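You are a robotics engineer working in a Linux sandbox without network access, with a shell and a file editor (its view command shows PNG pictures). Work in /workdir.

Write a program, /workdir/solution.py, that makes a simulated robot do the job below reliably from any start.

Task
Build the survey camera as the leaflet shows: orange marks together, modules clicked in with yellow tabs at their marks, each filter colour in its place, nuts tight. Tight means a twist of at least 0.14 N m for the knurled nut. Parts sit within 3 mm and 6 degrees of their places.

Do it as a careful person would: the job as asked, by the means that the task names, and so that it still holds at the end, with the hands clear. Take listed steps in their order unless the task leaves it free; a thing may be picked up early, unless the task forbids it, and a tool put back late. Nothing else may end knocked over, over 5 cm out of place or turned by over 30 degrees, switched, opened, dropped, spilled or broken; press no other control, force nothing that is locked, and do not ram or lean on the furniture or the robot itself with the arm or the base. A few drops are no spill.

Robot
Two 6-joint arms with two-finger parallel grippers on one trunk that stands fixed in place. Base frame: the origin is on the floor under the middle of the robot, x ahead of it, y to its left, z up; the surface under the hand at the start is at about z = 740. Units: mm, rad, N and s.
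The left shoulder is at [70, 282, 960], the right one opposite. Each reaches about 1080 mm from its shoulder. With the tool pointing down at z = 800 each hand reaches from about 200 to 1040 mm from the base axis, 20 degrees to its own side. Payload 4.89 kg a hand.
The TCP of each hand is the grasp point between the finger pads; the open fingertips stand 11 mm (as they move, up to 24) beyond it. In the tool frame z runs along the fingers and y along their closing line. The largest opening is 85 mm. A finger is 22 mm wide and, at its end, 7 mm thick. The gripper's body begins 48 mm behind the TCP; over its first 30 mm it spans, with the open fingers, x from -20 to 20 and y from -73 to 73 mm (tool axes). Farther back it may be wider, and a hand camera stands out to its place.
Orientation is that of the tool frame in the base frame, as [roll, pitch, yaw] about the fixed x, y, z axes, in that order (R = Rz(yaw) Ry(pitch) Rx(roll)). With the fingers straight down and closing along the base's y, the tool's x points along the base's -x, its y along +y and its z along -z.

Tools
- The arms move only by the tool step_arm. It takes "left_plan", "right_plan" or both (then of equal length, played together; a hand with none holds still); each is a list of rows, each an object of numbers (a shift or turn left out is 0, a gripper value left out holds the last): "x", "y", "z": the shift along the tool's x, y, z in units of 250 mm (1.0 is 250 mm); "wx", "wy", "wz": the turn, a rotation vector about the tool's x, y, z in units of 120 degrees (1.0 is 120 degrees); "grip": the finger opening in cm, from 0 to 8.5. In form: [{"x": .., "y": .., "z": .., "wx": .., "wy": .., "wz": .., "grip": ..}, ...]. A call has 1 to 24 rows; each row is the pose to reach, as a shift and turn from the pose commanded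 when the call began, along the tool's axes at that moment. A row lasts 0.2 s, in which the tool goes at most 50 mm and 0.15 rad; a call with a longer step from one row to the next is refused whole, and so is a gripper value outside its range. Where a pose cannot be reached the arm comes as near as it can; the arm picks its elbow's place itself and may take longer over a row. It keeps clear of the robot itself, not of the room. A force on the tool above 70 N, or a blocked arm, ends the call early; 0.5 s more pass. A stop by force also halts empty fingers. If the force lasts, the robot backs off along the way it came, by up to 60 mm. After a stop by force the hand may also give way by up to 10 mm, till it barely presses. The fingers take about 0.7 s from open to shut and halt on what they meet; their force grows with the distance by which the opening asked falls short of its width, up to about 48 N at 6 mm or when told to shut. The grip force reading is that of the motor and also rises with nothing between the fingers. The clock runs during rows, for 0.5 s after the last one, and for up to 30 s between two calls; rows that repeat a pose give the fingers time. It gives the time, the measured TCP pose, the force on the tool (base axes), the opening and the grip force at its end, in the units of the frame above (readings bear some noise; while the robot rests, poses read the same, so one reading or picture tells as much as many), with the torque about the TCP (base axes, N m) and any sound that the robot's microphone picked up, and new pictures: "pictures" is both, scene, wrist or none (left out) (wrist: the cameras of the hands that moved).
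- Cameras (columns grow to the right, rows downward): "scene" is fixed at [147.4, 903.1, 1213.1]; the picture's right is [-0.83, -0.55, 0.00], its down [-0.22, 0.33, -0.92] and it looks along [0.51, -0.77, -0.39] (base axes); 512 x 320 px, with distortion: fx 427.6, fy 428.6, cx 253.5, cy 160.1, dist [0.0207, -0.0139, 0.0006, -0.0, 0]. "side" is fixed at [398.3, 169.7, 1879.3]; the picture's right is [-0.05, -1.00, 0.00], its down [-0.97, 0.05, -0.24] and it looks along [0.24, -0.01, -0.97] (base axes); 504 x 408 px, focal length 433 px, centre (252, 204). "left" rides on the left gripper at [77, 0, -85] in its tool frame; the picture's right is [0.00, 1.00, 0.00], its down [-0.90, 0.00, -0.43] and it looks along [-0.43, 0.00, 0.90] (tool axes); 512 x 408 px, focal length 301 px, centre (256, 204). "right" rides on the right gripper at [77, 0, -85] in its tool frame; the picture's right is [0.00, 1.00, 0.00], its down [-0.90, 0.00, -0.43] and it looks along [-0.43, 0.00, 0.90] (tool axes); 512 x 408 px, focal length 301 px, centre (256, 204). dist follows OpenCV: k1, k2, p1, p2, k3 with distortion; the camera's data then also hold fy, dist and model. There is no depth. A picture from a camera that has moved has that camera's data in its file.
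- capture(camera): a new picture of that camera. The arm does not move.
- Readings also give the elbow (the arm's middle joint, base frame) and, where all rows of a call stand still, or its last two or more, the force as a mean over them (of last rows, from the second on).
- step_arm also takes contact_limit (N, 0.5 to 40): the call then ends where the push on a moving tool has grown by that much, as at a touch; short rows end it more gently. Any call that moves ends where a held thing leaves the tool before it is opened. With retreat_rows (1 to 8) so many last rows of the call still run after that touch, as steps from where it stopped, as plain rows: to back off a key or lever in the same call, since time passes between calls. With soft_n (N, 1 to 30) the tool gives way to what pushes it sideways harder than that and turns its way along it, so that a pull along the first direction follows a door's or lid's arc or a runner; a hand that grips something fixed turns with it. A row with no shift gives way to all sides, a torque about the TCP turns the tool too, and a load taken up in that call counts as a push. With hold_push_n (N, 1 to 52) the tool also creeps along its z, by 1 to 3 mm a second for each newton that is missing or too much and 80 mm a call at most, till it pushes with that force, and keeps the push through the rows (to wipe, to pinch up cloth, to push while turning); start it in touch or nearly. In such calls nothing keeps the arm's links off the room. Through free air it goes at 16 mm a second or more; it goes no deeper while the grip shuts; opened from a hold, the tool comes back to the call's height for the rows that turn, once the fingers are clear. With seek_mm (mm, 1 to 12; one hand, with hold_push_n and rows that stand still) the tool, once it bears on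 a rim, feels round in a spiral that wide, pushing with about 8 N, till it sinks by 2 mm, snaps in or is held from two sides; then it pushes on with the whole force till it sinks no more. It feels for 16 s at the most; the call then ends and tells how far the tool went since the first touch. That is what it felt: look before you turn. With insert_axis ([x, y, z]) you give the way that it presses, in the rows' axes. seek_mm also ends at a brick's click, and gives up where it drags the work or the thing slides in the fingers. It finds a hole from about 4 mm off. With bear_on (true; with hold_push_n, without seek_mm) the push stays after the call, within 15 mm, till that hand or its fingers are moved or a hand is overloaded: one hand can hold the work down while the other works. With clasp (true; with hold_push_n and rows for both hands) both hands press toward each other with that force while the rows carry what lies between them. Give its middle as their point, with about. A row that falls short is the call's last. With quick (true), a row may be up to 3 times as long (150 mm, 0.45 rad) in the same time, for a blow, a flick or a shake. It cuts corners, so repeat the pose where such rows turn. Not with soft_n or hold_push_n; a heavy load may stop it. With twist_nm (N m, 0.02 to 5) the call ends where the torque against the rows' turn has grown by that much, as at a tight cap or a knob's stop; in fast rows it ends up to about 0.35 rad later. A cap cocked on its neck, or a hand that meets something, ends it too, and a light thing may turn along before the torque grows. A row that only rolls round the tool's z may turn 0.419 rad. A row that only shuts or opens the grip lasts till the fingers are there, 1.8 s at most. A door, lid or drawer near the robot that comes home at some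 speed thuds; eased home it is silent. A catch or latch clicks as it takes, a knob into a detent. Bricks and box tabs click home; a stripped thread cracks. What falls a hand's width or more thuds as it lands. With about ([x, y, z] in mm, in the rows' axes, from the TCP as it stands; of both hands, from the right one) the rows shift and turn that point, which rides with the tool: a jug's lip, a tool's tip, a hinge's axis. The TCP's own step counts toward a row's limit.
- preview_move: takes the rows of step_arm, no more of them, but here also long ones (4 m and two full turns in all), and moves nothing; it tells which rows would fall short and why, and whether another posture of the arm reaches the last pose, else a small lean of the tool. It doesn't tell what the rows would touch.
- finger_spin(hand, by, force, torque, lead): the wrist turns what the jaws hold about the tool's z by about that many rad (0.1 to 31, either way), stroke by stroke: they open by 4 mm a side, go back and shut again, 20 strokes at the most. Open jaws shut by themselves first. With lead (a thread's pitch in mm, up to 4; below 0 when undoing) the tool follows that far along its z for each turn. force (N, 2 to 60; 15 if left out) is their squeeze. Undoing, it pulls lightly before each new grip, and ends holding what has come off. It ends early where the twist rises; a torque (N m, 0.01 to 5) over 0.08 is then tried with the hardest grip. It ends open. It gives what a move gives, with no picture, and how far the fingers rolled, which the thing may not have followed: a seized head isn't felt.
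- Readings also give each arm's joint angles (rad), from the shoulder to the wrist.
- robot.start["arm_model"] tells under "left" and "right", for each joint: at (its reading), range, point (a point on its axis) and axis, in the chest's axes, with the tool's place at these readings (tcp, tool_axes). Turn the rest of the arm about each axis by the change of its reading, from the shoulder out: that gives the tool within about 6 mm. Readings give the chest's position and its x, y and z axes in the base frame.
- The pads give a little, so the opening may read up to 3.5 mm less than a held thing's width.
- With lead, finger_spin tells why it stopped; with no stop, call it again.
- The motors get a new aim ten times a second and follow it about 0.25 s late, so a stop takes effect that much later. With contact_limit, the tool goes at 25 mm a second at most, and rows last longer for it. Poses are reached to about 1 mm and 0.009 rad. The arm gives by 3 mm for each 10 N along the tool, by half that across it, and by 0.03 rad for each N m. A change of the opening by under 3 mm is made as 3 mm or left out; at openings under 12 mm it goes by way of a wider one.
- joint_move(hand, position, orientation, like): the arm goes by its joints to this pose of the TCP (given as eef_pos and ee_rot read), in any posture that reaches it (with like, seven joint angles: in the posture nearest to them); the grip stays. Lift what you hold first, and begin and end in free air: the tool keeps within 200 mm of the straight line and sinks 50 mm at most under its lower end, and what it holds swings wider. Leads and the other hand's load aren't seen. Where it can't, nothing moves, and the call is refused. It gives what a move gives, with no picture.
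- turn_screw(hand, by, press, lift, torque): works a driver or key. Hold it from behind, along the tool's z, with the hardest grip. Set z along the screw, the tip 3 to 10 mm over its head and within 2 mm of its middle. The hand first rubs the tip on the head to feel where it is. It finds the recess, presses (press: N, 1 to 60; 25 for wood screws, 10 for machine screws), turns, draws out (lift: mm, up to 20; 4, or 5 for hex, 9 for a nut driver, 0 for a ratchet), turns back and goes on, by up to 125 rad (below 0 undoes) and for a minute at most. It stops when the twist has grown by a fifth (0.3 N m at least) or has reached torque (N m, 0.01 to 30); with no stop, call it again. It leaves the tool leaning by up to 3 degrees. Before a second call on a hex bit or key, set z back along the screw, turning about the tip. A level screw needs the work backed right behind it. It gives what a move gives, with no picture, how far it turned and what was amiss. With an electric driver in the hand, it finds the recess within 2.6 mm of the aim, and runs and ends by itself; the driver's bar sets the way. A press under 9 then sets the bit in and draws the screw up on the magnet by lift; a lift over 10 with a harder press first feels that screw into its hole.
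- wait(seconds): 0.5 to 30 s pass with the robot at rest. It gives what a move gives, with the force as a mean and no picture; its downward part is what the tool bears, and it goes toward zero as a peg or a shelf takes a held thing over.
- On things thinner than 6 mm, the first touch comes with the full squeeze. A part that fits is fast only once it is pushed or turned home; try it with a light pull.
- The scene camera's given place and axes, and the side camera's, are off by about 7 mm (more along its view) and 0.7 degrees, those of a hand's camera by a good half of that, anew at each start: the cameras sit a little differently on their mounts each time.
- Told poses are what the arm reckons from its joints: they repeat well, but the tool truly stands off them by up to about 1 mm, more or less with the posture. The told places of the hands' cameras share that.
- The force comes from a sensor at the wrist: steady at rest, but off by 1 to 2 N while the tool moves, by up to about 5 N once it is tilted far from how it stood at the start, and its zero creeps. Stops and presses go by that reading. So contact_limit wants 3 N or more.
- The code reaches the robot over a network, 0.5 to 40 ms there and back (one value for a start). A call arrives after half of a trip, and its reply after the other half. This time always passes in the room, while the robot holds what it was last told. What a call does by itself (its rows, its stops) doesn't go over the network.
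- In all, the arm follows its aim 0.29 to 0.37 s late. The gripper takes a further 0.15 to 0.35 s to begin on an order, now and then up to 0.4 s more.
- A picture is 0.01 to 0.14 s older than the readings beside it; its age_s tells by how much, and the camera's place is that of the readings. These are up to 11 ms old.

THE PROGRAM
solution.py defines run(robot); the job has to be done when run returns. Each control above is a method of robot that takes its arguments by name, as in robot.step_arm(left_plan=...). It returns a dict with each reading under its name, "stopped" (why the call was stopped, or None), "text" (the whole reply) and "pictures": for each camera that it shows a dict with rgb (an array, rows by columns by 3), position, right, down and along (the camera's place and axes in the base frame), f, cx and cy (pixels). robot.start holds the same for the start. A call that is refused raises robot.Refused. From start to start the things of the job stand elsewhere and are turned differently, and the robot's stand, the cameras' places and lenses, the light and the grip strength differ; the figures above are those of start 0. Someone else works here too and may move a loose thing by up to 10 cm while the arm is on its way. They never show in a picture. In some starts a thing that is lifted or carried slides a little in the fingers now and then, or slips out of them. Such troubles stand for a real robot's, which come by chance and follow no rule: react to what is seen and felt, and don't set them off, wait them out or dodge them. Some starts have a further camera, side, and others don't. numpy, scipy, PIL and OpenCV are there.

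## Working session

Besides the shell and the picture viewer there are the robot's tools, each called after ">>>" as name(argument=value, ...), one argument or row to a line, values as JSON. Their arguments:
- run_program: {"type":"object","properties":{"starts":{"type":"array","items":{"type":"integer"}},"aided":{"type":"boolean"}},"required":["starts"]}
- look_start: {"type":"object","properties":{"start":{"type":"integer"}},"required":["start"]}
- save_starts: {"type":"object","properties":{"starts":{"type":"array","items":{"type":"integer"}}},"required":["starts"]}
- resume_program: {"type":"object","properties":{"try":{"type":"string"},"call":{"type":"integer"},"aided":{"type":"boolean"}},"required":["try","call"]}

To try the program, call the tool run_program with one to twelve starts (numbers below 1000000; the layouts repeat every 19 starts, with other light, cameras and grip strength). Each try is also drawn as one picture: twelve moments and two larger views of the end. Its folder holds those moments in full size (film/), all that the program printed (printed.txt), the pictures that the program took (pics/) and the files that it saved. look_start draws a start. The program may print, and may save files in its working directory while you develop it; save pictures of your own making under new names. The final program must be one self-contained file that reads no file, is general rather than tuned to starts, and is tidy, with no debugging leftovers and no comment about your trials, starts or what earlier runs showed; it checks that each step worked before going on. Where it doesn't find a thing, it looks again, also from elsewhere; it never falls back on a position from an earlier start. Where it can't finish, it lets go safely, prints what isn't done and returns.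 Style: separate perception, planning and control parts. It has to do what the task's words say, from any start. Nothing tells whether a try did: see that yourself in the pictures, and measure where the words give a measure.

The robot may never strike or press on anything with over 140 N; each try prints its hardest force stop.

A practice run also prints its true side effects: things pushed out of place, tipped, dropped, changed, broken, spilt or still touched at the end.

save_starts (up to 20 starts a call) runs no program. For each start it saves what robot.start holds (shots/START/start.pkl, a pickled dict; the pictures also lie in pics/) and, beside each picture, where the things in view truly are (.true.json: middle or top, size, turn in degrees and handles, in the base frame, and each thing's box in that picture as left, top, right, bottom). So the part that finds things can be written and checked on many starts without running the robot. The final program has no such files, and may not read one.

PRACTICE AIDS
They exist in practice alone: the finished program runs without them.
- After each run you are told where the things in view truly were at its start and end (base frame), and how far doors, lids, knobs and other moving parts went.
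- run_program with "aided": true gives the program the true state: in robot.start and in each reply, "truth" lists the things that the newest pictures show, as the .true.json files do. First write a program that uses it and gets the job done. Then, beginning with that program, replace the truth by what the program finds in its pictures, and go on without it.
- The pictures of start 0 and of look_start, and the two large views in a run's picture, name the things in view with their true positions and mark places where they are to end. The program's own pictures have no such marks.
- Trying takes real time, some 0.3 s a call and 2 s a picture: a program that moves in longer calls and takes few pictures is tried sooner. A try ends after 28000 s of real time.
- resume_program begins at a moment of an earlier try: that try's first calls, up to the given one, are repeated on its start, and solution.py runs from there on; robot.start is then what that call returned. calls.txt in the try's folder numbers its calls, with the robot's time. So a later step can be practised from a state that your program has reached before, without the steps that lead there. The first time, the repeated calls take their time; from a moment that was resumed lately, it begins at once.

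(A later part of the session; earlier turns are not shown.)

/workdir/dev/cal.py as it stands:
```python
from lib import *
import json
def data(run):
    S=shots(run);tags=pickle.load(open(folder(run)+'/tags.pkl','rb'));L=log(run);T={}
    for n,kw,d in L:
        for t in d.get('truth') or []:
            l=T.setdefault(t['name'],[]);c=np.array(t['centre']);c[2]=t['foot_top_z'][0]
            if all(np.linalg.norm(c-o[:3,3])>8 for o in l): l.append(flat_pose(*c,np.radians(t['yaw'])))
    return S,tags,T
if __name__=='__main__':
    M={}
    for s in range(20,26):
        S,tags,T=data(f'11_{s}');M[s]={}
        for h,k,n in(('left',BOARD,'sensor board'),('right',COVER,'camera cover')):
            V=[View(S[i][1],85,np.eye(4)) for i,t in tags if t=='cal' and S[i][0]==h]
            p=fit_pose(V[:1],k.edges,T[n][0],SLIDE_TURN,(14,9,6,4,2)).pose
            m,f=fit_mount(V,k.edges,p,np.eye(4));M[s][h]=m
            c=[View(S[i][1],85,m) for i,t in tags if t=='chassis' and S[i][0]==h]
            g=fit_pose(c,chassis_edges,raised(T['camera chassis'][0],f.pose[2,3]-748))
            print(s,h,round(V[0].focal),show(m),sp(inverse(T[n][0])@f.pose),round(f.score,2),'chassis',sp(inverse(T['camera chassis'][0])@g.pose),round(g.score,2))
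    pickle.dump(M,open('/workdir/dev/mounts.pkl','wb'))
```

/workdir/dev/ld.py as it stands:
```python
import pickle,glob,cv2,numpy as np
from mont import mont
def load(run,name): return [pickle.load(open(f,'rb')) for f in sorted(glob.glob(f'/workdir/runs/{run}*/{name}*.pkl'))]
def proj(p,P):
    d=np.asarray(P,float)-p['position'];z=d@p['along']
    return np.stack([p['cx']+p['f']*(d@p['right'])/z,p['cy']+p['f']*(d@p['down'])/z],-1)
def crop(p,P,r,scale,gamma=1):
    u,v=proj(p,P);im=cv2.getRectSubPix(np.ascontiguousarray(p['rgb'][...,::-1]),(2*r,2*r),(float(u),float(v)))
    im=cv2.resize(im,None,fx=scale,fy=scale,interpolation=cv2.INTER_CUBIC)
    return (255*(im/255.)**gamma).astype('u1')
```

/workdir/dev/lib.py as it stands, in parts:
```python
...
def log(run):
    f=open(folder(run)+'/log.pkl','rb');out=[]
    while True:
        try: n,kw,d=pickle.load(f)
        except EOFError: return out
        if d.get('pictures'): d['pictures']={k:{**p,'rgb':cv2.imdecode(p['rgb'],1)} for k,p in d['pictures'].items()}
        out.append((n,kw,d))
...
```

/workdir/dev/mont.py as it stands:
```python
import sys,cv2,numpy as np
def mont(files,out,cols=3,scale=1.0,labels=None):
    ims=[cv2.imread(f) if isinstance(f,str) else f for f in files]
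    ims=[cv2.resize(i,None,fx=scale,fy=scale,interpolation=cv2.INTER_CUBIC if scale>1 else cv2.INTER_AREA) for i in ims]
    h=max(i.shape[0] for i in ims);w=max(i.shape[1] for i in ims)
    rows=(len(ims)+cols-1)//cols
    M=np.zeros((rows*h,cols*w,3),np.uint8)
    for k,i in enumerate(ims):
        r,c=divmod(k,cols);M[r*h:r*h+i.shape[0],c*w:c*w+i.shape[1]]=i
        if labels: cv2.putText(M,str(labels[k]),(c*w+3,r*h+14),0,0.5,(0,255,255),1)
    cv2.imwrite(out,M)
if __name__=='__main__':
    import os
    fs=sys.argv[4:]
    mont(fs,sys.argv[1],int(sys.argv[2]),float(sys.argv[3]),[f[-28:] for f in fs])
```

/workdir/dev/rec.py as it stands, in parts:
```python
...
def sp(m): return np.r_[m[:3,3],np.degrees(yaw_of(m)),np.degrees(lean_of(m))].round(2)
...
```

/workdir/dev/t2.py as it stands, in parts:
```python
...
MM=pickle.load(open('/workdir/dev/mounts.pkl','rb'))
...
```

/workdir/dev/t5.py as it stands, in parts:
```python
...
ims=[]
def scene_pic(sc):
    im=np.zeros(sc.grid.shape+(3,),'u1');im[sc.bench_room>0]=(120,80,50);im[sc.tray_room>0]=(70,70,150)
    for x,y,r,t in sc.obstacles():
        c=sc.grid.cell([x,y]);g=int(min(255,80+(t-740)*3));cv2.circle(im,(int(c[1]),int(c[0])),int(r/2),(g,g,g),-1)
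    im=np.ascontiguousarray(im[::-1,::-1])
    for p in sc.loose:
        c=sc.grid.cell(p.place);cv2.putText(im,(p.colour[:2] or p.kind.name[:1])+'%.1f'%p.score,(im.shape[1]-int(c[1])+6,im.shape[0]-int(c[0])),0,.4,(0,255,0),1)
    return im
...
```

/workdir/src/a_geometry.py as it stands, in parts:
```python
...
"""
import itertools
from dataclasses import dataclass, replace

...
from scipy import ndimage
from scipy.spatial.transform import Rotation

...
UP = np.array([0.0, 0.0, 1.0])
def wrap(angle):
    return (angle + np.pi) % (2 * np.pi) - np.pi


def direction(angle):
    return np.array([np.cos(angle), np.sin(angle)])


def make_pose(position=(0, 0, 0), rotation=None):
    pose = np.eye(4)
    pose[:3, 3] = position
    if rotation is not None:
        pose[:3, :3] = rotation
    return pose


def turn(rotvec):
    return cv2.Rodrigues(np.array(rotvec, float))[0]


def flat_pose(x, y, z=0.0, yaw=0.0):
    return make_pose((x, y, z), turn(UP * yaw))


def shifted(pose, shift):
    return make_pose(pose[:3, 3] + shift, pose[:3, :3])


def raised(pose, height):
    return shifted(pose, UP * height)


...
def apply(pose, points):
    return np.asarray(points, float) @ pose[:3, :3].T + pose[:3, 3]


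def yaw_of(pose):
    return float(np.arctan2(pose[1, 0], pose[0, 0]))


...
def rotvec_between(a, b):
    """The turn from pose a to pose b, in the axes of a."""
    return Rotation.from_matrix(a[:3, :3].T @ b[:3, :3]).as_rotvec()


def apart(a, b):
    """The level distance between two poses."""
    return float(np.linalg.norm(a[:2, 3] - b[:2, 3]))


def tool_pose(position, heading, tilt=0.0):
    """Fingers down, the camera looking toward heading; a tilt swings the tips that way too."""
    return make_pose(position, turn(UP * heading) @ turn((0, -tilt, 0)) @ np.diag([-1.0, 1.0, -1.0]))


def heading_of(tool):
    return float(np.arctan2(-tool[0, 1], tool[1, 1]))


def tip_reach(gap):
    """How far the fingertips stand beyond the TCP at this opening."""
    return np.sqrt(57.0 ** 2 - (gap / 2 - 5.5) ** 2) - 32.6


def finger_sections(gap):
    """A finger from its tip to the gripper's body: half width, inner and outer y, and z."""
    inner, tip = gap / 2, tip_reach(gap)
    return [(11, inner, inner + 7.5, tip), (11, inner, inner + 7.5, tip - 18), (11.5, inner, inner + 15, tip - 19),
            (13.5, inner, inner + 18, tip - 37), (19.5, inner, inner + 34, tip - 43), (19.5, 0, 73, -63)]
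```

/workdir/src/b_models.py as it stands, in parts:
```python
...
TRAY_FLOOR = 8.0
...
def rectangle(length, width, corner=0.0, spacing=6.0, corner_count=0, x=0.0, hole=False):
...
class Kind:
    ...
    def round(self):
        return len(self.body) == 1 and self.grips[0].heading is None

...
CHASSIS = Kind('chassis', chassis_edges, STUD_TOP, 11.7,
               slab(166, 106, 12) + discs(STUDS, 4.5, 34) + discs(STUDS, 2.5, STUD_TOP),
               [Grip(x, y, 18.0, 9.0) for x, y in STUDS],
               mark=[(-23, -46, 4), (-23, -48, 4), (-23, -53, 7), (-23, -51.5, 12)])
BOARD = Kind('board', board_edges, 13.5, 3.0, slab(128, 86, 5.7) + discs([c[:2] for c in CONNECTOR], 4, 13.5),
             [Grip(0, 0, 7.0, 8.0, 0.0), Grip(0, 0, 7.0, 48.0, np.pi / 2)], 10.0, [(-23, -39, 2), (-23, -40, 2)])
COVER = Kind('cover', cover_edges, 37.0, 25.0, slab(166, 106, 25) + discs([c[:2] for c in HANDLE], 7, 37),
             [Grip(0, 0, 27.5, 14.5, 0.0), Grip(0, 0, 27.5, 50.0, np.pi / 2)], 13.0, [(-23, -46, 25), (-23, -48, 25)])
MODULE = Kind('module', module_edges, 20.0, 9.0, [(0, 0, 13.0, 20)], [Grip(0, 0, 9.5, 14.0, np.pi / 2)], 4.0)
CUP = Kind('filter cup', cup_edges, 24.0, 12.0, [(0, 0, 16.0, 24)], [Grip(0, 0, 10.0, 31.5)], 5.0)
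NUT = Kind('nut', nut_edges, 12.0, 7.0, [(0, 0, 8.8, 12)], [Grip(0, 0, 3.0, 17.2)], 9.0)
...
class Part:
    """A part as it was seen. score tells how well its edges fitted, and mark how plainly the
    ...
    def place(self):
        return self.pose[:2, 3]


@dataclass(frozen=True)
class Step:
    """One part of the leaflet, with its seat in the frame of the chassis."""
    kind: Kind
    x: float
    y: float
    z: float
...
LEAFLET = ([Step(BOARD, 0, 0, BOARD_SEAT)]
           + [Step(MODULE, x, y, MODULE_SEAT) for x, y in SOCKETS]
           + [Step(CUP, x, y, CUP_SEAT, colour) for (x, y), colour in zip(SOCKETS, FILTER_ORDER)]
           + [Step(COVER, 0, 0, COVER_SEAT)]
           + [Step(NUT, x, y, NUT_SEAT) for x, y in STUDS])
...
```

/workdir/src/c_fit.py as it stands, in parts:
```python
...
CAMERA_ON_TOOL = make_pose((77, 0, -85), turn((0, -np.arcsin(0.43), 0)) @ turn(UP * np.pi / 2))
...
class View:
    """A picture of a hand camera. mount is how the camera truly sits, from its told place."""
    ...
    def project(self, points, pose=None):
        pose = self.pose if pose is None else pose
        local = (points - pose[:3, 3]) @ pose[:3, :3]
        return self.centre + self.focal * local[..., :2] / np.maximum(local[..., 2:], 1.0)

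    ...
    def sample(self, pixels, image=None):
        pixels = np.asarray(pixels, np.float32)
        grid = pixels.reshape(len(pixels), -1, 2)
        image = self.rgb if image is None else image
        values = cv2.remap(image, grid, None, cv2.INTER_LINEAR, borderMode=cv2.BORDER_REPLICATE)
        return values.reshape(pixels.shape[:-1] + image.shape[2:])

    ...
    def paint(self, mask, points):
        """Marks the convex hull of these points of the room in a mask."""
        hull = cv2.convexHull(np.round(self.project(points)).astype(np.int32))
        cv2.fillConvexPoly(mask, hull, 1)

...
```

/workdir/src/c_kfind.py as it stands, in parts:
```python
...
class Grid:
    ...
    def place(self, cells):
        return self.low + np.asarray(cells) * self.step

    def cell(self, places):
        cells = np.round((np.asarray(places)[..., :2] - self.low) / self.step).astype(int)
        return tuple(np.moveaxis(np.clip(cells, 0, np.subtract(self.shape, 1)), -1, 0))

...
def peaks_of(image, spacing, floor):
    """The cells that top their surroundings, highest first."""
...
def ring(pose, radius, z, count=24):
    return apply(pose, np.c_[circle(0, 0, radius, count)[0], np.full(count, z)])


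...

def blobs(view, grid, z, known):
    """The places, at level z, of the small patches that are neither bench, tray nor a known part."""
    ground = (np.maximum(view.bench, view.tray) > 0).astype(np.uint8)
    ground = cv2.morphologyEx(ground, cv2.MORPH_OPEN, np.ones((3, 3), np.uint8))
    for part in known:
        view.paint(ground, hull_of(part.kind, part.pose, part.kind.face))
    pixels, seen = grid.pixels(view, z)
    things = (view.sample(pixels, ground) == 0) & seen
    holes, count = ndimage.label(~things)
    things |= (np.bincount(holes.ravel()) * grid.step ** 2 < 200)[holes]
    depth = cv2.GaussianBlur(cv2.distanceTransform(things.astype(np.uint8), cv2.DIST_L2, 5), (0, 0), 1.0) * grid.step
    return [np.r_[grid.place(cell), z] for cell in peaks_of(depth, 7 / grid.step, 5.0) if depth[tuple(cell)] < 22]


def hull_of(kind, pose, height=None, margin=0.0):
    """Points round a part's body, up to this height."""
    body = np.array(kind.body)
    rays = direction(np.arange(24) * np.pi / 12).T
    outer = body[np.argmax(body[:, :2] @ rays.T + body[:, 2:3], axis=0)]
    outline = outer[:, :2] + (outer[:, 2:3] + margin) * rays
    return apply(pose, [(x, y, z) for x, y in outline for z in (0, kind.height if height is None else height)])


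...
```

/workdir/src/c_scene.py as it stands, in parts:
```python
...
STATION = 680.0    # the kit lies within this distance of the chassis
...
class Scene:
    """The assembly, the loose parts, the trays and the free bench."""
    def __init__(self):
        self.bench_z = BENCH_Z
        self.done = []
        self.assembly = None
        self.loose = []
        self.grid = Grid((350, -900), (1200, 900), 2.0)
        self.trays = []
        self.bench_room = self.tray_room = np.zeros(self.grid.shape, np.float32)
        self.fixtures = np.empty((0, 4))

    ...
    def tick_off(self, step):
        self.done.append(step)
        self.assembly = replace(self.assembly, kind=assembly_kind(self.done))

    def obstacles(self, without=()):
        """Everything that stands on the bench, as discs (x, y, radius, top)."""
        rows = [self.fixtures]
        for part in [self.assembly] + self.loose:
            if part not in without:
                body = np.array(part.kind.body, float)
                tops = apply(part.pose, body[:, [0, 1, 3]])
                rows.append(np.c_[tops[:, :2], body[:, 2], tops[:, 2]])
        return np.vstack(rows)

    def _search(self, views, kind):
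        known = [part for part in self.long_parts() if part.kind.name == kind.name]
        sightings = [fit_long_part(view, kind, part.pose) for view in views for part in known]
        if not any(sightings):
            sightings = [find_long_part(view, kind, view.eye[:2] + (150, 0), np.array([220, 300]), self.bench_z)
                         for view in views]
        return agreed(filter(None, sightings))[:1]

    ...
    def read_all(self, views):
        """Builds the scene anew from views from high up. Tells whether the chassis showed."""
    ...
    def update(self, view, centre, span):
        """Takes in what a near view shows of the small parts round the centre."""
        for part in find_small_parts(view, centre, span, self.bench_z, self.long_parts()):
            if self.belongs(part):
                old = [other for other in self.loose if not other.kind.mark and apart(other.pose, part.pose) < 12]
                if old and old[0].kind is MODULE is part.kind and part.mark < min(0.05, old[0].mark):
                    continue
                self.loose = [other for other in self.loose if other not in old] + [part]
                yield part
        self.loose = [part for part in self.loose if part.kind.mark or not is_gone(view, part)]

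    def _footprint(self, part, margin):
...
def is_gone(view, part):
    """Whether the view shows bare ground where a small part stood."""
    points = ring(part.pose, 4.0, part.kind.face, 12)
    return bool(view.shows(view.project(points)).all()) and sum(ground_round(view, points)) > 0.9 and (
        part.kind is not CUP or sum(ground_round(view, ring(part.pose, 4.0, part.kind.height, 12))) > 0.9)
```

View /workdir/v/a.png

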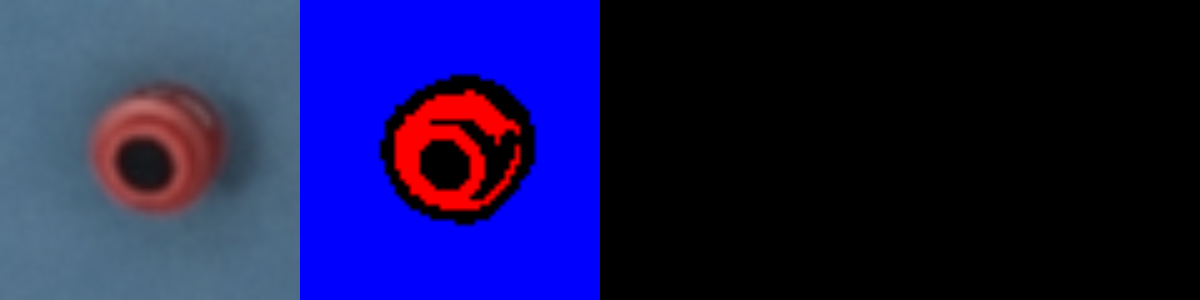

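```bash
cd /workdir; python3 - <<'E'
import re
p='src/c_kfind.py';s=open(p).read()
a=s.index('def blobs(');b=s.index('def hull_of(')
s=s[:a]+'''def patches_under(mask, area, step):
    """The connected patches of a mask of cells that are smaller than this area."""
    labels = ndimage.label(mask)[0]
    return mask & (np.bincount(labels.ravel()) * step ** 2 < area)[labels]


def blobs(view, grid, z, known):
    """The places, at level z, of the small patches that are neither bench, tray nor a known part."""
    ground = (np.maximum(view.bench, view.tray) > 0).astype(np.uint8)
    ground = cv2.morphologyEx(ground, cv2.MORPH_OPEN, np.ones((3, 3), np.uint8))
    for part in known:
        view.paint(ground, hull_of(part.kind, part.pose, part.kind.face))
    pixels, seen = grid.pixels(view, z)
    things = (view.sample(pixels, ground) == 0) | patches_under(view.sample(pixels, view.tray) > 0.5, 1400, grid.step)
    things = (things | patches_under(~things, 200, grid.step)) & seen
    depth = cv2.GaussianBlur(cv2.distanceTransform(things.astype(np.uint8), cv2.DIST_L2, 5), (0, 0), 1.0) * grid.step
    return [np.r_[grid.place(cell), z] for cell in peaks_of(depth, 7 / grid.step, 5.0) if depth[tuple(cell)] < 22]


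'''+s[b:]
open(p,'w').write(s)
E
cd dev; time python3 t5.py; python3 - <<'E'
from lib import *
L=log('11_20')
for n,kw,d in L:
    if d.get('truth'): print(d['truth'][:3]);break
L=log('10_0')
for n,kw,d in L[:3]: print(n,kw,{k:v for k,v in d.items() if k not in('pictures','truth','arm_model')})
E
```

```text
20 [('chassis', [714.0, -110.0, 740.0, 80.0, 0.0], 2.4, 0.1), ('board', [763.0, 141.0, 748.0, -94.0, 0.0], 1.8, 0.43), ('cover', [755.0, -369.0, 748.0, -88.0, 0.0], 1.5, 0.39)]
    [(0.88, 0.63), (0.85, 0.46), (0.74, 0.44), (0.77, 0.63), (0.88, 0.54)] [-0.02  0.   -0.01  0.    0.07  0.06] 0.73
    [(0.95, 0.61), (0.99, 0.49), (0.99, 0.36), (1.0, 0.61), (0.97, 0.54)] [ 0.   -0.02  0.01 -0.04  0.   -0.01] 0.96
    10.5 2.2 11.5 [1, 1, 6, 6, 4]
21 [('chassis', [916.0, -22.0, 740.0, 88.0, 0.0], 1.4, 0.09), ('board', [912.0, 234.0, 748.0, -93.0, 0.0], 0.5, 0.18), ('cover', [907.0, -277.0, 748.0, -88.0, 0.0], 2.0, 0.19)]
    [(0.86, 0.61), (0.86, 0.43), (0.75, 0.38), (0.78, 0.6), (0.86, 0.51)] [-0.01  0.02 -0.01  0.08  0.02 -0.04] 0.74
    [(0.99, 0.64), (0.96, 0.49), (1.0, 0.39), (1.0, 0.67), (0.98, 0.57)] [ 0.   -0.01  0.   -0.03  0.01  0.  ] 0.96
    10.6 2.1 4.3 [1, 1, 6, 6, 4]
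22 [('chassis', [819.0, 23.0, 740.0, -90.0, 0.0], 2.0, 0.44), ('board', [842.0, 333.0, 748.0, -165.0, 0.0], 1.8, 0.27), ('cover', [855.0, -225.0, 748.0, -88.0, 0.0], 1.6, 0.41)]
    [(0.88, 0.54), (0.87, 0.48), (0.77, 0.47), (0.8, 0.54), (0.87, 0.57)] [ 0.01 -0.01 -0.01 -0.06 -0.04 -0.01] 0.76
    [(0.99, 0.68), (1.0, 0.56), (1.0, 0.48), (1.0, 0.82), (0.99, 0.63)] [ 0.    0.02 -0.01  0.08 -0.01 -0.01] 0.99
    10.1 2.1 4.0 [1, 1, 6, 6, 4]
23 [('chassis', [934.0, 5.0, 740.0, 29.0, 0.0], 1.2, 0.16), ('board', [933.0, 272.0, 748.0, -106.0, 0.0], 1.3, 0.2), ('cover', [935.0, -243.0, 748.0, -92.0, 0.0], 2.4, 0.18)]
    [(0.84, 0.5), (0.8, 0.38), (0.7, 0.34), (0.76, 0.57), (0.81, 0.49)] [-0.03  0.06 -0.02  0.23  0.12 -0.18] 0.64
    [(0.98, 0.58), (1.0, 0.46), (1.0, 0.38), (1.0, 0.68), (0.95, 0.56)] [-0.06  0.03  0.01  0.1   0.23 -0.06] 0.86
    10.2 2.2 6.0 [1, 1, 6, 6, 4]
24 [('chassis', [894.0, -80.0, 740.0, -168.0, 0.0], 2.1, 0.55), ('board', [909.0, 135.0, 748.0, -94.0, 0.0], 1.4, 0.19), ('cover', [935.0, -353.0, 748.0, -86.0, 0.0], 2.8, 0.28)]
    [(0.92, 0.63), (0.92, 0.45), (0.81, 0.45), (0.79, 0.62), (0.92, 0.55)] [-0.01  0.01  0.   -0.03  0.02  0.  ] 0.77
    [(1.0, 0.64), (0.99, 0.55), (1.0, 0.45), (1.0, 0.76), (1.0, 0.61)] [ 0.    0.01  0.    0.02  0.   -0.01] 0.99
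    10.3 1.9 4.0 [1, 1, 6, 6, 4]
25 [('chassis', [816.0, 6.0, 740.0, 175.0, 0.0], 1.4, 0.2), ('board', [822.0, 255.0, 748.0, -179.0, 0.0], 0.6, 0.3), ('cover', [810.0, -227.0, 748.0, -88.0, 0.0], 3.7, 0.4)]
    [(0.86, 0.59), (0.89, 0.55), (0.72, 0.43), (0.76, 0.55), (0.91, 0.65)] [ 0.01 -0.04  0.01 -0.15 -0.05 -0.01] 0.71
    [(0.98, 0.67), (1.0, 0.55), (1.0, 0.47), (1.0, 0.75), (0.99, 0.6)] [0.   0.01 0.   0.01 0.01 0.  ] 0.98
    10.5 2.2 3.8 [1, 1, 6, 6, 4]
[{'name': 'camera chassis', 'centre': [715.0, -116.0, 763.0], 'size': [166.0, 106.0, 46.0], 'yaw': 80.0, 'tilt': 0, 'foot_top_z': [740.0, 786.0]}, {'name': 'sensor board', 'centre': [763.0, 135.0, 755.0], 'size': [128.0, 86.0, 14.0], 'yaw': -94.0, 'tilt': 0, 'foot_top_z': [748.0, 762.0]}, {'name': 'filter cup', 'centre': [512.0, -334.0, 752.0], 'size': [32.0, 32.0, 24.0], 'yaw': -11.0, 'tilt': 0, 'foot_top_z': [740.0, 764.0]}]
start {} {'stopped': None, 'text': 'clock: 326.6\nleft_eef_pos: [681.2, 44.8, 807.0]\nleft_ee_rot: [3.13, -0.005, 0.178]\nleft_force: [-0.2, 0.6, 0.0]\nleft_mean force: [0.1, 0.7, 0.12]\nleft_moment: [-0.07, -0.04, 0.02]\nleft_finger_gap: 25.2\nleft_finger_force: 0.1\nleft_joint angles: [0.354, 0.745, 0.0, 1.433, 2.192, 1.562, -2.609]\nleft_elbow: [327.9, 313.0, 1271.9]\nright_eef_pos: [451.2, -479.5, 997.3]\nright_ee_rot: [-3.136, -0.005, -3.136]\nright_force: [0.6, 0.9, -0.2]\nright_mean force: [0.61, 0.85, -0.27]\nright_moment: [-0.13, 0.08, -0.01]\nright_finger_gap: 85.2\nright_finger_force: 0.2\nright_joint angles: [-0.492, -0.225, 0.0, 2.147, 1.922, 1.578, -0.496]\nright_elbow: [-19.9, -369.0, 1374.0]\nchest position: [-0.2, -0.0, 959.8]\nchest axes: [[1.0, 0.0, 0.0], [0.0, 1.0, 0.0], [0.0, 0.0, 1.0]]\nfingers rolled: 15.708\nstrokes: 6', 'clock': 326.6, 'left_eef_pos': [681.2, 44.8, 807.0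], 'left_ee_rot': [3.13, -0.005, 0.178], 'left_force': [-0.2, 0.6, 0.0], 'left_mean force': [0.1, 0.7, 0.12], 'left_moment': [-0.07, -0.04, 0.02], 'left_finger_gap': 25.2, 'left_finger_force': 0.1, 'left_joint angles': [0.354, 0.745, 0.0, 1.433, 2.192, 1.562, -2.609], 'left_elbow': [327.9, 313.0, 1271.9], 'right_eef_pos': [451.2, -479.5, 997.3], 'right_ee_rot': [-3.136, -0.005, -3.136], 'right_force': [0.6, 0.9, -0.2], 'right_mean force': [0.61, 0.85, -0.27], 'right_moment': [-0.13, 0.08, -0.01], 'right_finger_gap': 85.2, 'right_finger_force': 0.2, 'right_joint angles': [-0.492, -0.225, 0.0, 2.147, 1.922, 1.578, -0.496], 'right_elbow': [-19.9, -369.0, 1374.0], 'chest position': [-0.2, -0.0, 959.8], 'chest axes': [[1.0, 0.0, 0.0], [0.0, 1.0, 0.0], [0.0, 0.0, 1.0]], 'fingers rolled': 15.708, 'strokes': 6}
capture {'camera': 'left'} {'stopped': None, 'text': 'taken', 'taken': ''}
finger_spin {'hand': 'left', 'by': 20, 'force': 15, 'torque': 0.07, 'lead': 0.8} {'stopped': 'the twist at the wrist rose to the torque asked for', 'text': 'clock: 359.8\nleft_eef_pos: [680.6, 45.4, 807.1]\nleft_ee_rot: [-3.134, 0.01, 2.803]\nleft_force: [-0.3, 0.7, 0.3]\nleft_mean force: [-0.12, 0.57, 0.35]\nleft_moment: [-0.08, -0.07, 0.01]\nleft_finger_gap: 25.2\nleft_finger_force: 0.0\nleft_joint angles: [0.354, 0.745, 0.0, 1.435, 2.19, 1.564, 0.016]\nleft_elbow: [327.9, 313.0, 1271.9]\nright_eef_pos: [451.2, -479.5, 997.3]\nright_ee_rot: [-3.136, -0.005, -3.136]\nright_force: [0.9, 0.8, -0.4]\nright_mean force: [0.67, 0.82, -0.3]\nright_moment: [-0.11, 0.13, -0.01]\nright_finger_gap: 85.2\nright_finger_force: 0.1\nright_joint angles: [-0.492, -0.225, 0.0, 2.147, 1.922, 1.578, -0.496]\nright_elbow: [-19.9, -369.0, 1374.0]\nchest position: [-0.2, -0.0, 959.8]\nchest axes: [[1.0, 0.0, 0.0], [0.0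, 1.0, 0.0], [0.0, 0.0, 1.0]]\nfingers rolled: 3.543\nstrokes: 4\nstopped: the twist at the wrist rose to the torque asked for', 'clock': 359.8, 'left_eef_pos': [680.6, 45.4, 807.1], 'left_ee_rot': [-3.134, 0.01, 2.803], 'left_force': [-0.3, 0.7, 0.3], 'left_mean force': [-0.12, 0.57, 0.35], 'left_moment': [-0.08, -0.07, 0.01], 'left_finger_gap': 25.2, 'left_finger_force': 0.0, 'left_joint angles': [0.354, 0.745, 0.0, 1.435, 2.19, 1.564, 0.016], 'left_elbow': [327.9, 313.0, 1271.9], 'right_eef_pos': [451.2, -479.5, 997.3], 'right_ee_rot': [-3.136, -0.005, -3.136], 'right_force': [0.9, 0.8, -0.4], 'right_mean force': [0.67, 0.82, -0.3], 'right_moment': [-0.11, 0.13, -0.01], 'right_finger_gap': 85.2, 'right_finger_force': 0.1, 'right_joint angles': [-0.492, -0.225, 0.0, 2.147, 1.922, 1.578, -0.496], 'right_elbow': [-19.9, -369.0, 1374.0], 'chest position': [-0.2, -0.0, 959.8], 'chest axes': [[1.0, 0.0, 0.0], [0.0, 1.0, 0.0], [0.0, 0.0, 1.0]], 'fingers rolled': 3.543, 'strokes': 4}
real	1m54.085s
user	1m51.168s
sys	0m0.555s
```

```bash
cd /workdir; python3 - <<'E'
p='src/a_geometry.py';s=open(p).read()
s=s.replace("import itertools\n","import functools\nimport itertools\n")
open(p,'w').write(s)
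p='src/c_scene.py';s=open(p).read()
s=s.replace("        self.trays = []\n","")
s=s.replace('''                self.loose = [other for other in self.loose if other not in old] + [part]
                yield part
''','''                self.loose = [other for other in self.loose if other not in old] + [part]
                seen.append(part)
''').replace('''        """Takes in what a near view shows of the small parts round the centre."""
''','''        """Takes in what a near view shows of the small parts round the centre, and tells them."""
        seen = []
''').replace('''        self.loose = [part for part in self.loose if part.kind.mark or not is_gone(view, part)]
''','''        self.loose = [part for part in self.loose if part.kind.mark or part in seen or not is_gone(view, part)]
        return seen

    def swap(self, old, new):
        """Puts a new sighting of a part in the place of the old one."""
        if old is self.assembly:
            self.assembly = new
        else:
            self.loose = [part for part in self.loose if part is not old] + [new]
        return new

    def ground_z(self, place):
        return self.bench_z + (TRAY_FLOOR if self.tray_room[self.grid.cell(place)] > 0 else 0.0)
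''')
s=s.replace("            if part not in without:\n","            if part and part not in without:\n")
open(p,'w').write(s)
E
cat > src/d_plan.py <<'E'

# ======================================================================================
# Planning: what the arms reach, and the ways there
# ======================================================================================

LEFT, RIGHT = 1, -1
SHOULDER = np.array([60.0, 420.0, 960.0])    # of the left arm, on its upright axis
WRIST_OFFSET = 133.0                         # from the plane of the arm's links, toward the other arm
STRETCH_LIMIT = 811.0                        # from shoulder to wrist; the arm is straight at 817
UPRIGHT_REACH = 895.0                        # from the shoulder's axis, with the fingers straight down
WRIST_RANGE = np.radians(160)
HOVER = 62.0                                 # parts are looked at and carried from this much higher


def blend(a, b, share):
    return make_pose(a[:3, 3] + share * (b[:3, 3] - a[:3, 3]), a[:3, :3] @ turn(share * rotvec_between(a, b)))


def straight(a, b, step=45.0):
    """The poses from a (left out) to b."""
    count = max(np.linalg.norm(b[:3, 3] - a[:3, 3]) / step, np.linalg.norm(rotvec_between(a, b)) / 0.125)
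    count = int(np.ceil(count - 1e-6))
    return [blend(a, b, (k + 1) / count) for k in range(count)]


def wrist_of(side, tool):
    """Where the tool's axis meets the wrist, from the shoulder."""
    return apply(tool, (0, 0, -242.0)) - SHOULDER * (1, side, 1)


def azimuth(side, tool):
    """The direction of the arm's links; at this heading the wrist is in the middle of its range."""
    x, y, _ = wrist_of(side, tool)
    return np.arctan2(y, x) + side * np.arcsin(WRIST_OFFSET / max(np.hypot(x, y), 200))


def stretch(side, tool):
    """How far the arm has to span from shoulder to wrist for this tool pose."""
    across = np.r_[direction(azimuth(side, tool) + np.pi / 2), 0]
    wrist, last_link = wrist_of(side, tool), np.cross(tool[:3, 2], across)
    return float(np.linalg.norm(wrist - (wrist @ across) * across - 100 * last_link / np.linalg.norm(last_link)))


def wrist_turn(side, tool):
    return wrap(heading_of(tool) - azimuth(side, tool))


def overreach(side, places):
    """How far these places lie beyond an upright tool's reach."""
    return np.maximum(np.linalg.norm(places - SHOULDER[:2] * (1, side), axis=-1) - UPRIGHT_REACH, 0)


@functools.lru_cache(maxsize=None)
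def tool_points(gap):
    """Points that fill the fingers and mark out the camera and the wrist, in the tool's frame."""
    sections = np.array(finger_sections(gap))
    sections = np.vstack([sections, (sections[1:] + sections[:-1]) / 2])
    fingers = [(x, side * y, z) for half, inner, outer, z in sections for side in (-1, 1)
               for x in np.linspace(-half, half, 7) for y in np.linspace(inner, outer, 4)]
    camera = apply(CAMERA_ON_TOOL, list(itertools.product((-30, 0, 30), (-25, 0, 25), (0, -35))))
    return np.vstack([fingers, camera] + [ring(np.eye(4), 55, z, 12) for z in (-110, -190, -270)])


def clearance(points, obstacles, enough=25.0):
    """How far the points stay from the discs, beside or above them."""
    low, high = points.min(axis=0) - enough - 16, points.max(axis=0) + enough + 16
    near = obstacles[np.all((obstacles[:, :2] > low[:2]) & (obstacles[:, :2] < high[:2]), axis=1)
                     & (obstacles[:, 3] > low[2] + 16)]
    points = points[points[:, 2] < near[:, 3].max(initial=0) + enough]
    beside = cdist(points[:, :2], near[:, :2]) - near[:, 2]
    return float(np.maximum(beside, points[:, 2:] - near[:, 3]).min(initial=enough))


def sweep(side, a, b, step):
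    """The poses from a (left out) to b, turning the way that the wrist allows."""
    start, end = (azimuth(side, tool) + wrist_turn(side, tool) for tool in (a, b))
    a_plain, b_plain = (make_pose(tool[:3, 3], turn(-UP * heading) @ tool[:3, :3])
                        for tool, heading in ((a, start), (b, end)))
    spin = abs(end - start) + np.linalg.norm(rotvec_between(a_plain, b_plain))
    count = int(np.ceil(max(1, np.linalg.norm(b[:3, 3] - a[:3, 3]) / step, spin / 0.12)))
    poses = []
    for share in np.arange(1, count + 1) / count:
        plain = blend(a_plain, b_plain, share)
        poses.append(make_pose(plain[:3, 3], turn(UP * (start + share * (end - start))) @ plain[:3, :3]))
    return poses


def route(scene, side, start, end, points, step):
    """The way over everything on the bench, for a tool with these points riding on it."""
    def over(tool):
        return raised(tool, max(0.0, scene.bench_z + HOVER - 2 - apply(tool, points)[:, 2].min()))

    def drawn_back(tool):
        for _ in range(30):
            if stretch(side, tool) < STRETCH_LIMIT and clearance(apply(tool, points), scene.fixtures) > 8:
                break
            tool = shifted(tool, np.r_[-4 * direction(azimuth(side, tool)), 0])
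        return tool

    across = [drawn_back(over(tool)) for tool in sweep(side, over(start), over(end), 0.9 * step)[:-1]]
    corners = [start, over(start), *across, over(end), end]
    return [pose for a, b in zip(corners, corners[1:]) for pose in straight(a, b, step)] + [end]


def viewpoint(side, point, distance, heading=0.0, tilt=0.0, aside=0.0):
    """A tool pose from which the camera sees the point, aside mm off the picture's middle.
    The tool leans as far as it takes to reach."""
    x, y, _ = point - SHOULDER * (1, side, 1)
    axis = np.array([y, -x, 0]) / np.hypot(x, y)
    for lean in np.radians(np.arange(0, 41, 4)):
        tool = make_pose(rotation=turn(axis * lean)) @ tool_pose((0, 0, 0), heading, tilt)
        tool = shifted(tool, point - apply(tool @ CAMERA_ON_TOOL, (aside, 0, distance)))
        if stretch(side, tool) < STRETCH_LIMIT - 15:
            break
    return tool


# ======================================================================================
# Planning: how to take a part, and where to put it
# ======================================================================================

YAWS = np.radians(np.arange(0, 360, 15))
TILTS = np.radians([0, 6, -6, 12, -12, 18, -18, 24, -24])
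SPIN_START = np.radians(75)    # of the wrist, which leaves room for the strokes that run a nut down


@dataclass(frozen=True)
class Stance:
    """A part's pose with the fingers round it, how wide they may open there, and what that costs."""
    pose: np.ndarray
    gap: float
    cost: float


@dataclass(frozen=True)
class Move:
    """One hand takes a part and leaves it elsewhere. hold is the tool's pose in the part's frame;
    step is the step of the leaflet that this does, if any."""
    side: int
    part: Part
    grip: Grip
    hold: np.ndarray
    pick: Stance
    place: Stance
    cost: float
    step: Step = None


def hold_of(grip, heading, tilt):
    tips = (grip.x, grip.y, grip.tips + 11 * abs(np.sin(tilt)))
    return tool_pose(tips, heading, tilt) @ make_pose((0, 0, -tip_reach(grip.width)))


def turned_round(pose):
    return [pose @ flat_pose(0, 0, 0, yaw) for yaw in YAWS]


def best_stance(side, poses, grip, hold, obstacles, wrist=0.0):
    """The best of these poses of a part for the hand to hold it in, or None."""
    best = None
    for pose in poses:
        tool = pose @ hold
        span, twist = stretch(side, raised(tool, HOVER)), wrist_turn(side, tool)
        if span > STRETCH_LIMIT or abs(twist) > WRIST_RANGE:
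            continue
        for room, strain in ((13.0, 0.0), (7.0, 12.0)):
            gap = max(grip.width + room, 15.0)
            cost = strain + 5 * abs(twist - wrist) + 0.5 * max(span - 790, 0)
            if best is None or cost < best.cost:
                free = clearance(apply(tool, tool_points(gap)), obstacles)
                cost += 8 * max(6 - free, 0)
                if free > 1.0 and (best is None or cost < best.cost):
                    best = Stance(pose, gap, cost)
    return best


def plan_move(scene, part, targets, sides=(LEFT, RIGHT), step=None):
    """The best way to take a part to one of the target poses, or None."""
    obstacles = scene.obstacles(without=[part])
    sources = turned_round(part.pose) if part.kind.round else [part.pose]
    spun = step is not None and step.kind is NUT
    best = None
    for tilt, side, (rank, grip) in itertools.product(TILTS[:1] if spun else TILTS, sides, enumerate(part.kind.grips)):
        base = 200 * abs(tilt) + (0 if grip.heading is None else 20 * rank)
        headings = [0.0] if part.kind.round else YAWS if grip.heading is None else grip.heading + np.array([0, np.pi])
        for heading in headings:
            if best and best.cost <= base:
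                break
            hold = hold_of(grip, heading, tilt)
            pick = best_stance(side, sources, grip, hold, obstacles)
            place = pick and best_stance(side, targets, grip, hold, obstacles, SPIN_START if spun else 0.0)
            if place and (best is None or base + pick.cost + place.cost < best.cost):
                best = Move(side, part, grip, hold, pick, place, base + pick.cost + place.cost, step)
    return best


def next_steps(scene):
    """The steps that may come next: those left of the leaflet's first unfinished kind."""
    left = [step for step in LEAFLET if step not in scene.done]
    return [step for step in left if step.kind is left[0].kind]


def parts_for(scene, step):
    return [part for part in scene.loose if part.kind is step.kind and part.colour == step.colour]


def plan_fitting(scene, busy_side):
    """The best move that does a next step, or None."""
    moves = []
    for step in next_steps(scene):
        seat = step.seat(scene.assembly.pose)
        moves += [plan_move(scene, part, turned_round(seat) if step.kind.round else [seat], step=step)
                  for part in parts_for(scene, step)]
        if any(moves) and not step.colour:
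            break
    return min(filter(None, moves), key=lambda move: move.cost + 10 * (move.side != busy_side), default=None)


def free_places(scene, part, keep_out=None):
    """Poses on open bench or tray for a part; near ones, and those that both arms reach, first."""
    places = scene.grid.points(0.0)[::7, ::7, :2].reshape(-1, 2)
    room = np.maximum(scene.bench_room, scene.tray_room)[::7, ::7].ravel()
    keep = (room > part.kind.radius + 14) & (np.linalg.norm(places - scene.assembly.place, axis=1) < STATION - 200)
    places, obstacles = places[keep], scene.obstacles(without=[part])
    obstacles = obstacles if keep_out is None else np.vstack([obstacles, keep_out])
    room = np.min(cdist(places, obstacles[:, :2]) - obstacles[:, 2], axis=1) - part.kind.radius
    costs = (np.linalg.norm(places - part.place, axis=1) + 8 * np.maximum(30 - room, 0)
             + 4 * (overreach(LEFT, places + (15, 0)) + overreach(RIGHT, places + (15, 0))))
    return [flat_pose(*places[k], scene.ground_z(places[k]), yaw_of(part.pose)) for k in np.argsort(costs) if room[k] > 8]


def plan_relocation(scene, part, keep_out=None, least=0.0):
    """A move that takes a part to a free place at least so far off, or None."""
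    places = [pose for pose in free_places(scene, part, keep_out) if apart(pose, part.pose) >= least]
    for pose in places[:120:10]:
        move = plan_move(scene, part, turned_round(pose))
        if move:
            return move
    return None


def plan_easing(scene):
    """A move that eases the next step: it brings its part nearer, or takes a neighbour away."""
    parts = [part for step in next_steps(scene) for part in parts_for(scene, step)]
    neighbours = [other for part in parts for other in scene.loose
                  if not other.kind.mark and 0 < apart(part.pose, other.pose) < part.kind.radius + 45]
    return next(filter(None, (plan_relocation(scene, part, least=40.0) for part in parts + neighbours)), None)


def awkwardness(scene, pose):
    """How badly the arms reach the seats that are left, with the chassis at this pose."""
    left = [step for step in LEAFLET if step not in scene.done]
    seats = apply(pose, [(step.x, step.y, 0) for step in left])[:, :2]
    beyond = np.array([overreach(LEFT, seats), overreach(RIGHT, seats)])
    by_both = beyond.max(axis=0) * [step.kind is not NUT for step in left]
    return float(np.sum(5 * beyond.min(axis=0) + 4 * (by_both > 0) + 0.1 * by_both))


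def plan_drag(scene):
    """A move that slides the assembly to where the arms reach it better, or that first clears
    a small part out of its way; None if it is best left where it is."""
    start = scene.assembly.pose
    outline = rectangle(166, 106, 10, 8, 2)[0]
    outline = np.c_[outline, np.zeros(len(outline))]
    small = [part for part in scene.loose if not part.kind.mark]
    fixed = scene.obstacles(without=small + [scene.assembly])

    def room_of(pose):
        points = apply(pose, outline)
        return min(scene.bench_room[scene.grid.cell(points)].min() + 2, clearance(points, fixed, 7.0))

    targets = [flat_pose(*start[:3, 3] + (dx, dy, 0), yaw_of(start) + np.radians(degrees))
               for dx in range(0, -301, -10) for dy in range(-100, 101, 10) for degrees in (0, -12, 12, -24, 24)]
    efforts = [12 + 0.1 * apart(start, pose) + 25 * abs(rotvec_between(start, pose)[2]) + awkwardness(scene, pose)
               for pose in targets]
    best_cost, best, least_room = awkwardness(scene, start), None, room_of(start) - 1
    for index in np.argsort(efforts):
        if efforts[index] >= best_cost:
            break
        way = straight(start, targets[index], 12.0)
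        if not way or any(room_of(pose) < least_room for pose in way[::-1]):
            continue
        swept = np.vstack([replace(scene.assembly, pose=pose).discs() for pose in way])
        in_the_way = [part for part in small if clearance(part.pose[None, :3, 3], swept) < part.kind.radius + 5]
        cost = efforts[index] + 12 * len(in_the_way)
        if cost < best_cost:
            move = (plan_relocation(scene, in_the_way[0], swept) if in_the_way
                    else plan_move(scene, scene.assembly, [targets[index]]))
            if move:
                best_cost, best = cost, move
    return best
E
python3 - <<'E'
p='/workdir/src/a_geometry.py';s=open(p).read()
s=s.replace("from scipy.spatial.transform import Rotation","from scipy.spatial.distance import cdist\nfrom scipy.spatial.transform import Rotation")
open(p,'w').write(s)
p='/workdir/src/b_models.py';s=open(p).read()
s=s.replace('''        return self.pose[:2, 3]

''','''        return self.pose[:2, 3]

    def discs(self):
        """What the part takes up in the room, as discs (x, y, radius, top)."""
        body = np.array(self.kind.body, float)
        tops = apply(self.pose, body[:, [0, 1, 3]])
        return np.c_[tops[:, :2], body[:, 2], tops[:, 2]]

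''')
open(p,'w').write(s)
p='/workdir/src/c_scene.py';s=open(p).read()
a=s.index("        rows = [self.fixtures]");b=s.index("    def _search(")
s=s[:a]+'''        return np.vstack([self.fixtures] + [part.discs() for part in [self.assembly] + self.loose if part not in without])

'''+s[b:]
open(p,'w').write(s)
E
cat > dev/mkscenes.py <<'E'
from t2 import *
out={}
for s in range(20,26):
    S,tags,T=data(f'11_{s}');V=[View(S[i][1],85,MM[s][S[i][0]]) for i,t in tags if t=='survey'];sc=Scene();sc.bench_z=740.5;sc.read_all(V)
    out[s]=dict(bench_room=sc.bench_room,tray_room=sc.tray_room,fixtures=sc.fixtures,parts=[(p.kind.name,p.pose,p.colour) for p in [sc.assembly]+sc.loose])
pickle.dump(out,open('/workdir/dev/scenes.pkl','wb'))
E
cat > dev/tp.py <<'E'
from t5 import *
K={k.name:k for k in (CHASSIS,BOARD,COVER,MODULE,CUP,NUT)}
D=pickle.load(open('/workdir/dev/scenes.pkl','rb'));ims=[]
for s in map(int,sys.argv[1:]):
    d=D[s];sc=Scene();sc.bench_z=740.5;sc.bench_room,sc.tray_room,sc.fixtures=d['bench_room'],d['tray_room'],d['fixtures']
    P=[Part(K[n],p,colour=c) for n,p,c in d['parts']];sc.assembly,sc.loose=P[0],P[1:];side=1;print('== start',s,sp(sc.assembly.pose),awkwardness(sc,sc.assembly.pose));ims.append(scene_pic(sc)[60:,150:750])
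    for it in range(40):
        if len(sc.done)==len(LEAFLET): break
        t0=time.time();m=(plan_drag(sc) if not sc.done else None) or plan_fitting(sc,side) or plan_easing(sc)
        if not m: print('STUCK');break
        side=m.side;tl=np.degrees(np.arccos(-m.hold[2,2]))
        if not m.step or m.cost>45 or tl>1: print('  %.1fs'%(time.time()-t0),side,m.part.name,m.part.place.round(),'->',m.step.name if m.step else sp(m.place.pose),'cost %.0f=%.0f+%.0f tilt %.0f gaps'%(m.cost,m.pick.cost,m.place.cost,tl),m.pick.gap,m.place.gap)
        if m.step:
            if not sc.done: ims.append(scene_pic(sc)[60:,150:750])
            sc.loose.remove(m.part);sc.tick_off(m.step)
        else: sc.swap(m.part,replace(m.part,pose=m.place.pose))
mont(ims,'/workdir/v/a.png',4,.75)
E
cd dev; python3 mkscenes.py; time python3 tp.py 20 21 22 23 24 25
```

```text
== start 20 [ 713.9  -115.63  740.5    80.1     0.  ] 0.0
  0.2s -1 module [653. 135.] -> module at (-46, -25) cost 46=11+35 tilt 0 gaps 27.0 27.0
  0.1s -1 module [590.  34.] -> module at (0, -25) cost 45=43+2 tilt 0 gaps 27.0 27.0
STUCK
== start 21 [917.11 -20.11 740.5   87.88   0.  ] 4002.8025906903786
  4.7s -1 nut [823. -88.] -> [ 728.  -102.   740.5   15.     0. ] cost 0=0+0 tilt 0 gaps 30.2 30.2
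  4.8s 1 purple filter cup [823. -15.] -> [686.  -60.  740.5 -30.    0. ] cost 1=1+0 tilt 0 gaps 44.5 44.5
  3.5s -1 chassis [917. -20.] -> [817.11 -10.11 740.5   87.88   0.  ] cost 0=0+0 tilt 0 gaps 22.0 22.0
  0.1s 1 module [663. 266.] -> module at (-46, -25) cost 71=21+29 tilt 6 gaps 27.0 21.0
STUCK
== start 22 [817.34  19.24 740.5  -89.56   0.  ] 30.77014067631812
  0.4s -1 chassis [817.  19.] -> [797.34  -0.76 740.5  -89.56   0.  ] cost 0=0+0 tilt 0 gaps 22.0 22.0
  0.1s 1 module [745. 237.] -> module at (46, 25) cost 46=9+37 tilt 0 gaps 27.0 27.0
  0.1s 1 module [734. 104.] -> module at (-46, -25) cost 50=16+34 tilt 0 gaps 21.0 27.0
STUCK
== start 23 [932.8    3.71 740.5   28.64   0.  ] 5924.13941818828
  4.8s 1 nut [795. -11.] -> [742.   94.  740.5 -15.    0. ] cost 1=1+0 tilt 0 gaps 30.2 30.2
  3.1s 1 white filter cup [704. -54.] -> [672.  -60.  740.5 -30.    0. ] cost 0=0+0 tilt 0 gaps 44.5 44.5
  0.9s 1 chassis [933.   4.] -> [782.8  -16.29 740.5   16.64   0.  ] cost 2=2+0 tilt 0 gaps 22.0 22.0
  0.2s 1 module [850. 330.] -> module at (-46, 25) cost 47=10+37 tilt 0 gaps 27.0 27.0
  0.1s 1 module [668. 436.] -> module at (46, 25) cost 48=5+44 tilt 0 gaps 27.0 27.0
  0.1s 1 module [731. 251.] -> module at (-46, -25) cost 55=18+37 tilt 0 gaps 21.0 27.0
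  0.0s 1 module [859. 410.] -> module at (0, -25) cost 128=60+5 tilt 18 gaps 21.0 27.0
STUCK
== start 24 [ 896.23  -81.    740.5  -167.64    0.  ] 2237.6432051426164
  3.8s -1 nut [760. -63.] -> [756.   66.  748.5  30.    0. ] cost 1=0+0 tilt 0 gaps 30.2 30.2
  2.3s -1 nut [721. -71.] -> [ 658.  -158.   740.5   15.     0. ] cost 0=0+0 tilt 0 gaps 30.2 30.2
  0.7s -1 chassis [896. -81.] -> [ 756.23  -51.    740.5  -179.64    0.  ] cost 2=0+1 tilt 0 gaps 22.0 22.0
  0.3s 1 module [816. 332.] -> module at (-46, 25) cost 46=6+40 tilt 0 gaps 27.0 27.0
  0.2s 1 module [827. 161.] -> module at (46, 25) cost 48=10+38 tilt 0 gaps 27.0 27.0
  0.1s 1 module [801.  40.] -> module at (46, -25) cost 162=51+27 tilt 24 gaps 21.0 21.0
== start 25 [812.44   8.3  740.5  175.34   0.  ] 136.7845830826115
  0.4s -1 chassis [812.   8.] -> [782.44   8.3  740.5  175.34   0.  ] cost 0=0+0 tilt 0 gaps 22.0 22.0
STUCK
real	0m40.732s
user	0m38.587s
sys	0m1.587s
```

```bash
cd /workdir/dev; python3 - <<'E'
s=open('tp.py').read()
s=s.replace("if not m: print('STUCK');break","""if not m:
            print('STUCK',[x.name for x in next_steps(sc)])
            for p in parts_for(sc,next_steps(sc)[0]):
                for side in (1,-1):
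                    for fl in (0,np.pi):
                        g=p.kind.grips[0];h=hold_of(g,(g.heading or 0)+fl,0);o=sc.obstacles([p])
                        print('   ',sp(p.pose),side,[(round(stretch(side,raised(t,62))),round(np.degrees(wrist_turn(side,t))),round(clearance(apply(t,tool_points(21.)),o),1)) for t in (p.pose@h,next_steps(sc)[0].seat(sc.assembly.pose)@h)])
            break""")
open('tp.py','w').write(s)
E
python3 tp.py 20 22 25
```

```text
== start 20 [ 713.9  -115.63  740.5    80.1     0.  ] 0.0
  0.3s -1 module [653. 135.] -> module at (-46, -25) cost 46=11+35 tilt 0 gaps 27.0 27.0
  0.1s -1 module [590.  34.] -> module at (0, -25) cost 45=43+2 tilt 0 gaps 27.0 27.0
STUCK ['module at (46, -25)']
    [ 746.97   38.12  748.5  -104.57    0.  ] 1 [(686, 5, -3.6), (747, -163, 1.7)]
    [ 746.97   38.12  748.5  -104.57    0.  ] 1 [(686, -175, -3.6), (747, 17, 1.7)]
    [ 746.97   38.12  748.5  -104.57    0.  ] -1 [(726, -39, -3.6), (669, 153, 1.7)]
    [ 746.97   38.12  748.5  -104.57    0.  ] -1 [(726, 141, -3.6), (669, -27, 1.7)]
== start 22 [817.34  19.24 740.5  -89.56   0.  ] 30.77014067631812
  0.4s -1 chassis [817.  19.] -> [797.34  -0.76 740.5  -89.56   0.  ] cost 0=0+0 tilt 0 gaps 22.0 22.0
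  0.2s 1 module [745. 237.] -> module at (46, 25) cost 46=9+37 tilt 0 gaps 27.0 27.0
  0.1s 1 module [734. 104.] -> module at (-46, -25) cost 50=16+34 tilt 0 gaps 21.0 27.0
STUCK ['module at (46, -25)']
    [618.71 183.06 740.5  -42.91   0.  ] 1 [(506, 57, -3.2), (753, 25, 1.7)]
    [618.71 183.06 740.5  -42.91   0.  ] 1 [(506, -123, -3.2), (753, -155, 1.7)]
    [618.71 183.06 740.5  -42.91   0.  ] -1 [(721, 9, -3.2), (705, -18, 1.7)]
    [618.71 183.06 740.5  -42.91   0.  ] -1 [(721, -171, -3.2), (705, 162, 1.7)]
== start 25 [812.44   8.3  740.5  175.34   0.  ] 136.7845830826115
  0.4s -1 chassis [812.   8.] -> [782.44   8.3  740.5  175.34   0.  ] cost 0=0+0 tilt 0 gaps 22.0 22.0
STUCK ['module at (46, -25)']
    [ 706.78  199.08  748.5  -118.55    0.  ] 1 [(584, -21, -3.4), (680, -75, 1.7)]
    [ 706.78  199.08  748.5  -118.55    0.  ] 1 [(584, 159, -3.4), (680, 105, 1.7)]
    [ 706.78  199.08  748.5  -118.55    0.  ] -1 [(795, -64, -3.4), (719, -119, 1.7)]
    [ 706.78  199.08  748.5  -118.55    0.  ] -1 [(795, 116, -3.4), (719, 61, 1.7)]
```

```bash
cd /workdir/dev; cat > t7.py <<'E'
from t2 import *
D=pickle.load(open('/workdir/dev/scenes.pkl','rb'));ims=[]
for s,p,z in ((20,(747,38),748.5),(22,(619,183),740.5),(25,(707,199),748.5),(24,(801,40),748.5),(23,(859,410),748.5),(21,(663,266),740.5)):
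    S,tags,T=data(f'11_{s}');best=None
    for i,t in tags:
        if t!='sensor module': continue
        v=View(S[i][1],85,MM[s][S[i][0]]);u=v.project(np.r_[p,z]);d=np.linalg.norm(u-v.centre)
        if best is None or d<best[0]: best=(d,v,u)
    d,v,u=best;im=cv2.resize(gam({'rgb':v.rgb},.8),None,fx=2,fy=2)
    for x,y,r,t in D[s]['fixtures']:
        if r==5: cv2.polylines(im,[(v.project(ring(flat_pose(x,y,t),r,0,12))*2).astype('i4')],1,(0,255,0),1)
    x,y=(u*2).astype(int);ims.append(im[max(0,y-170):y+170,max(0,x-200):x+200])
mont(ims,'/workdir/v/a.png',3,1)
E
python3 t7.py
```

```text
(no output)
```

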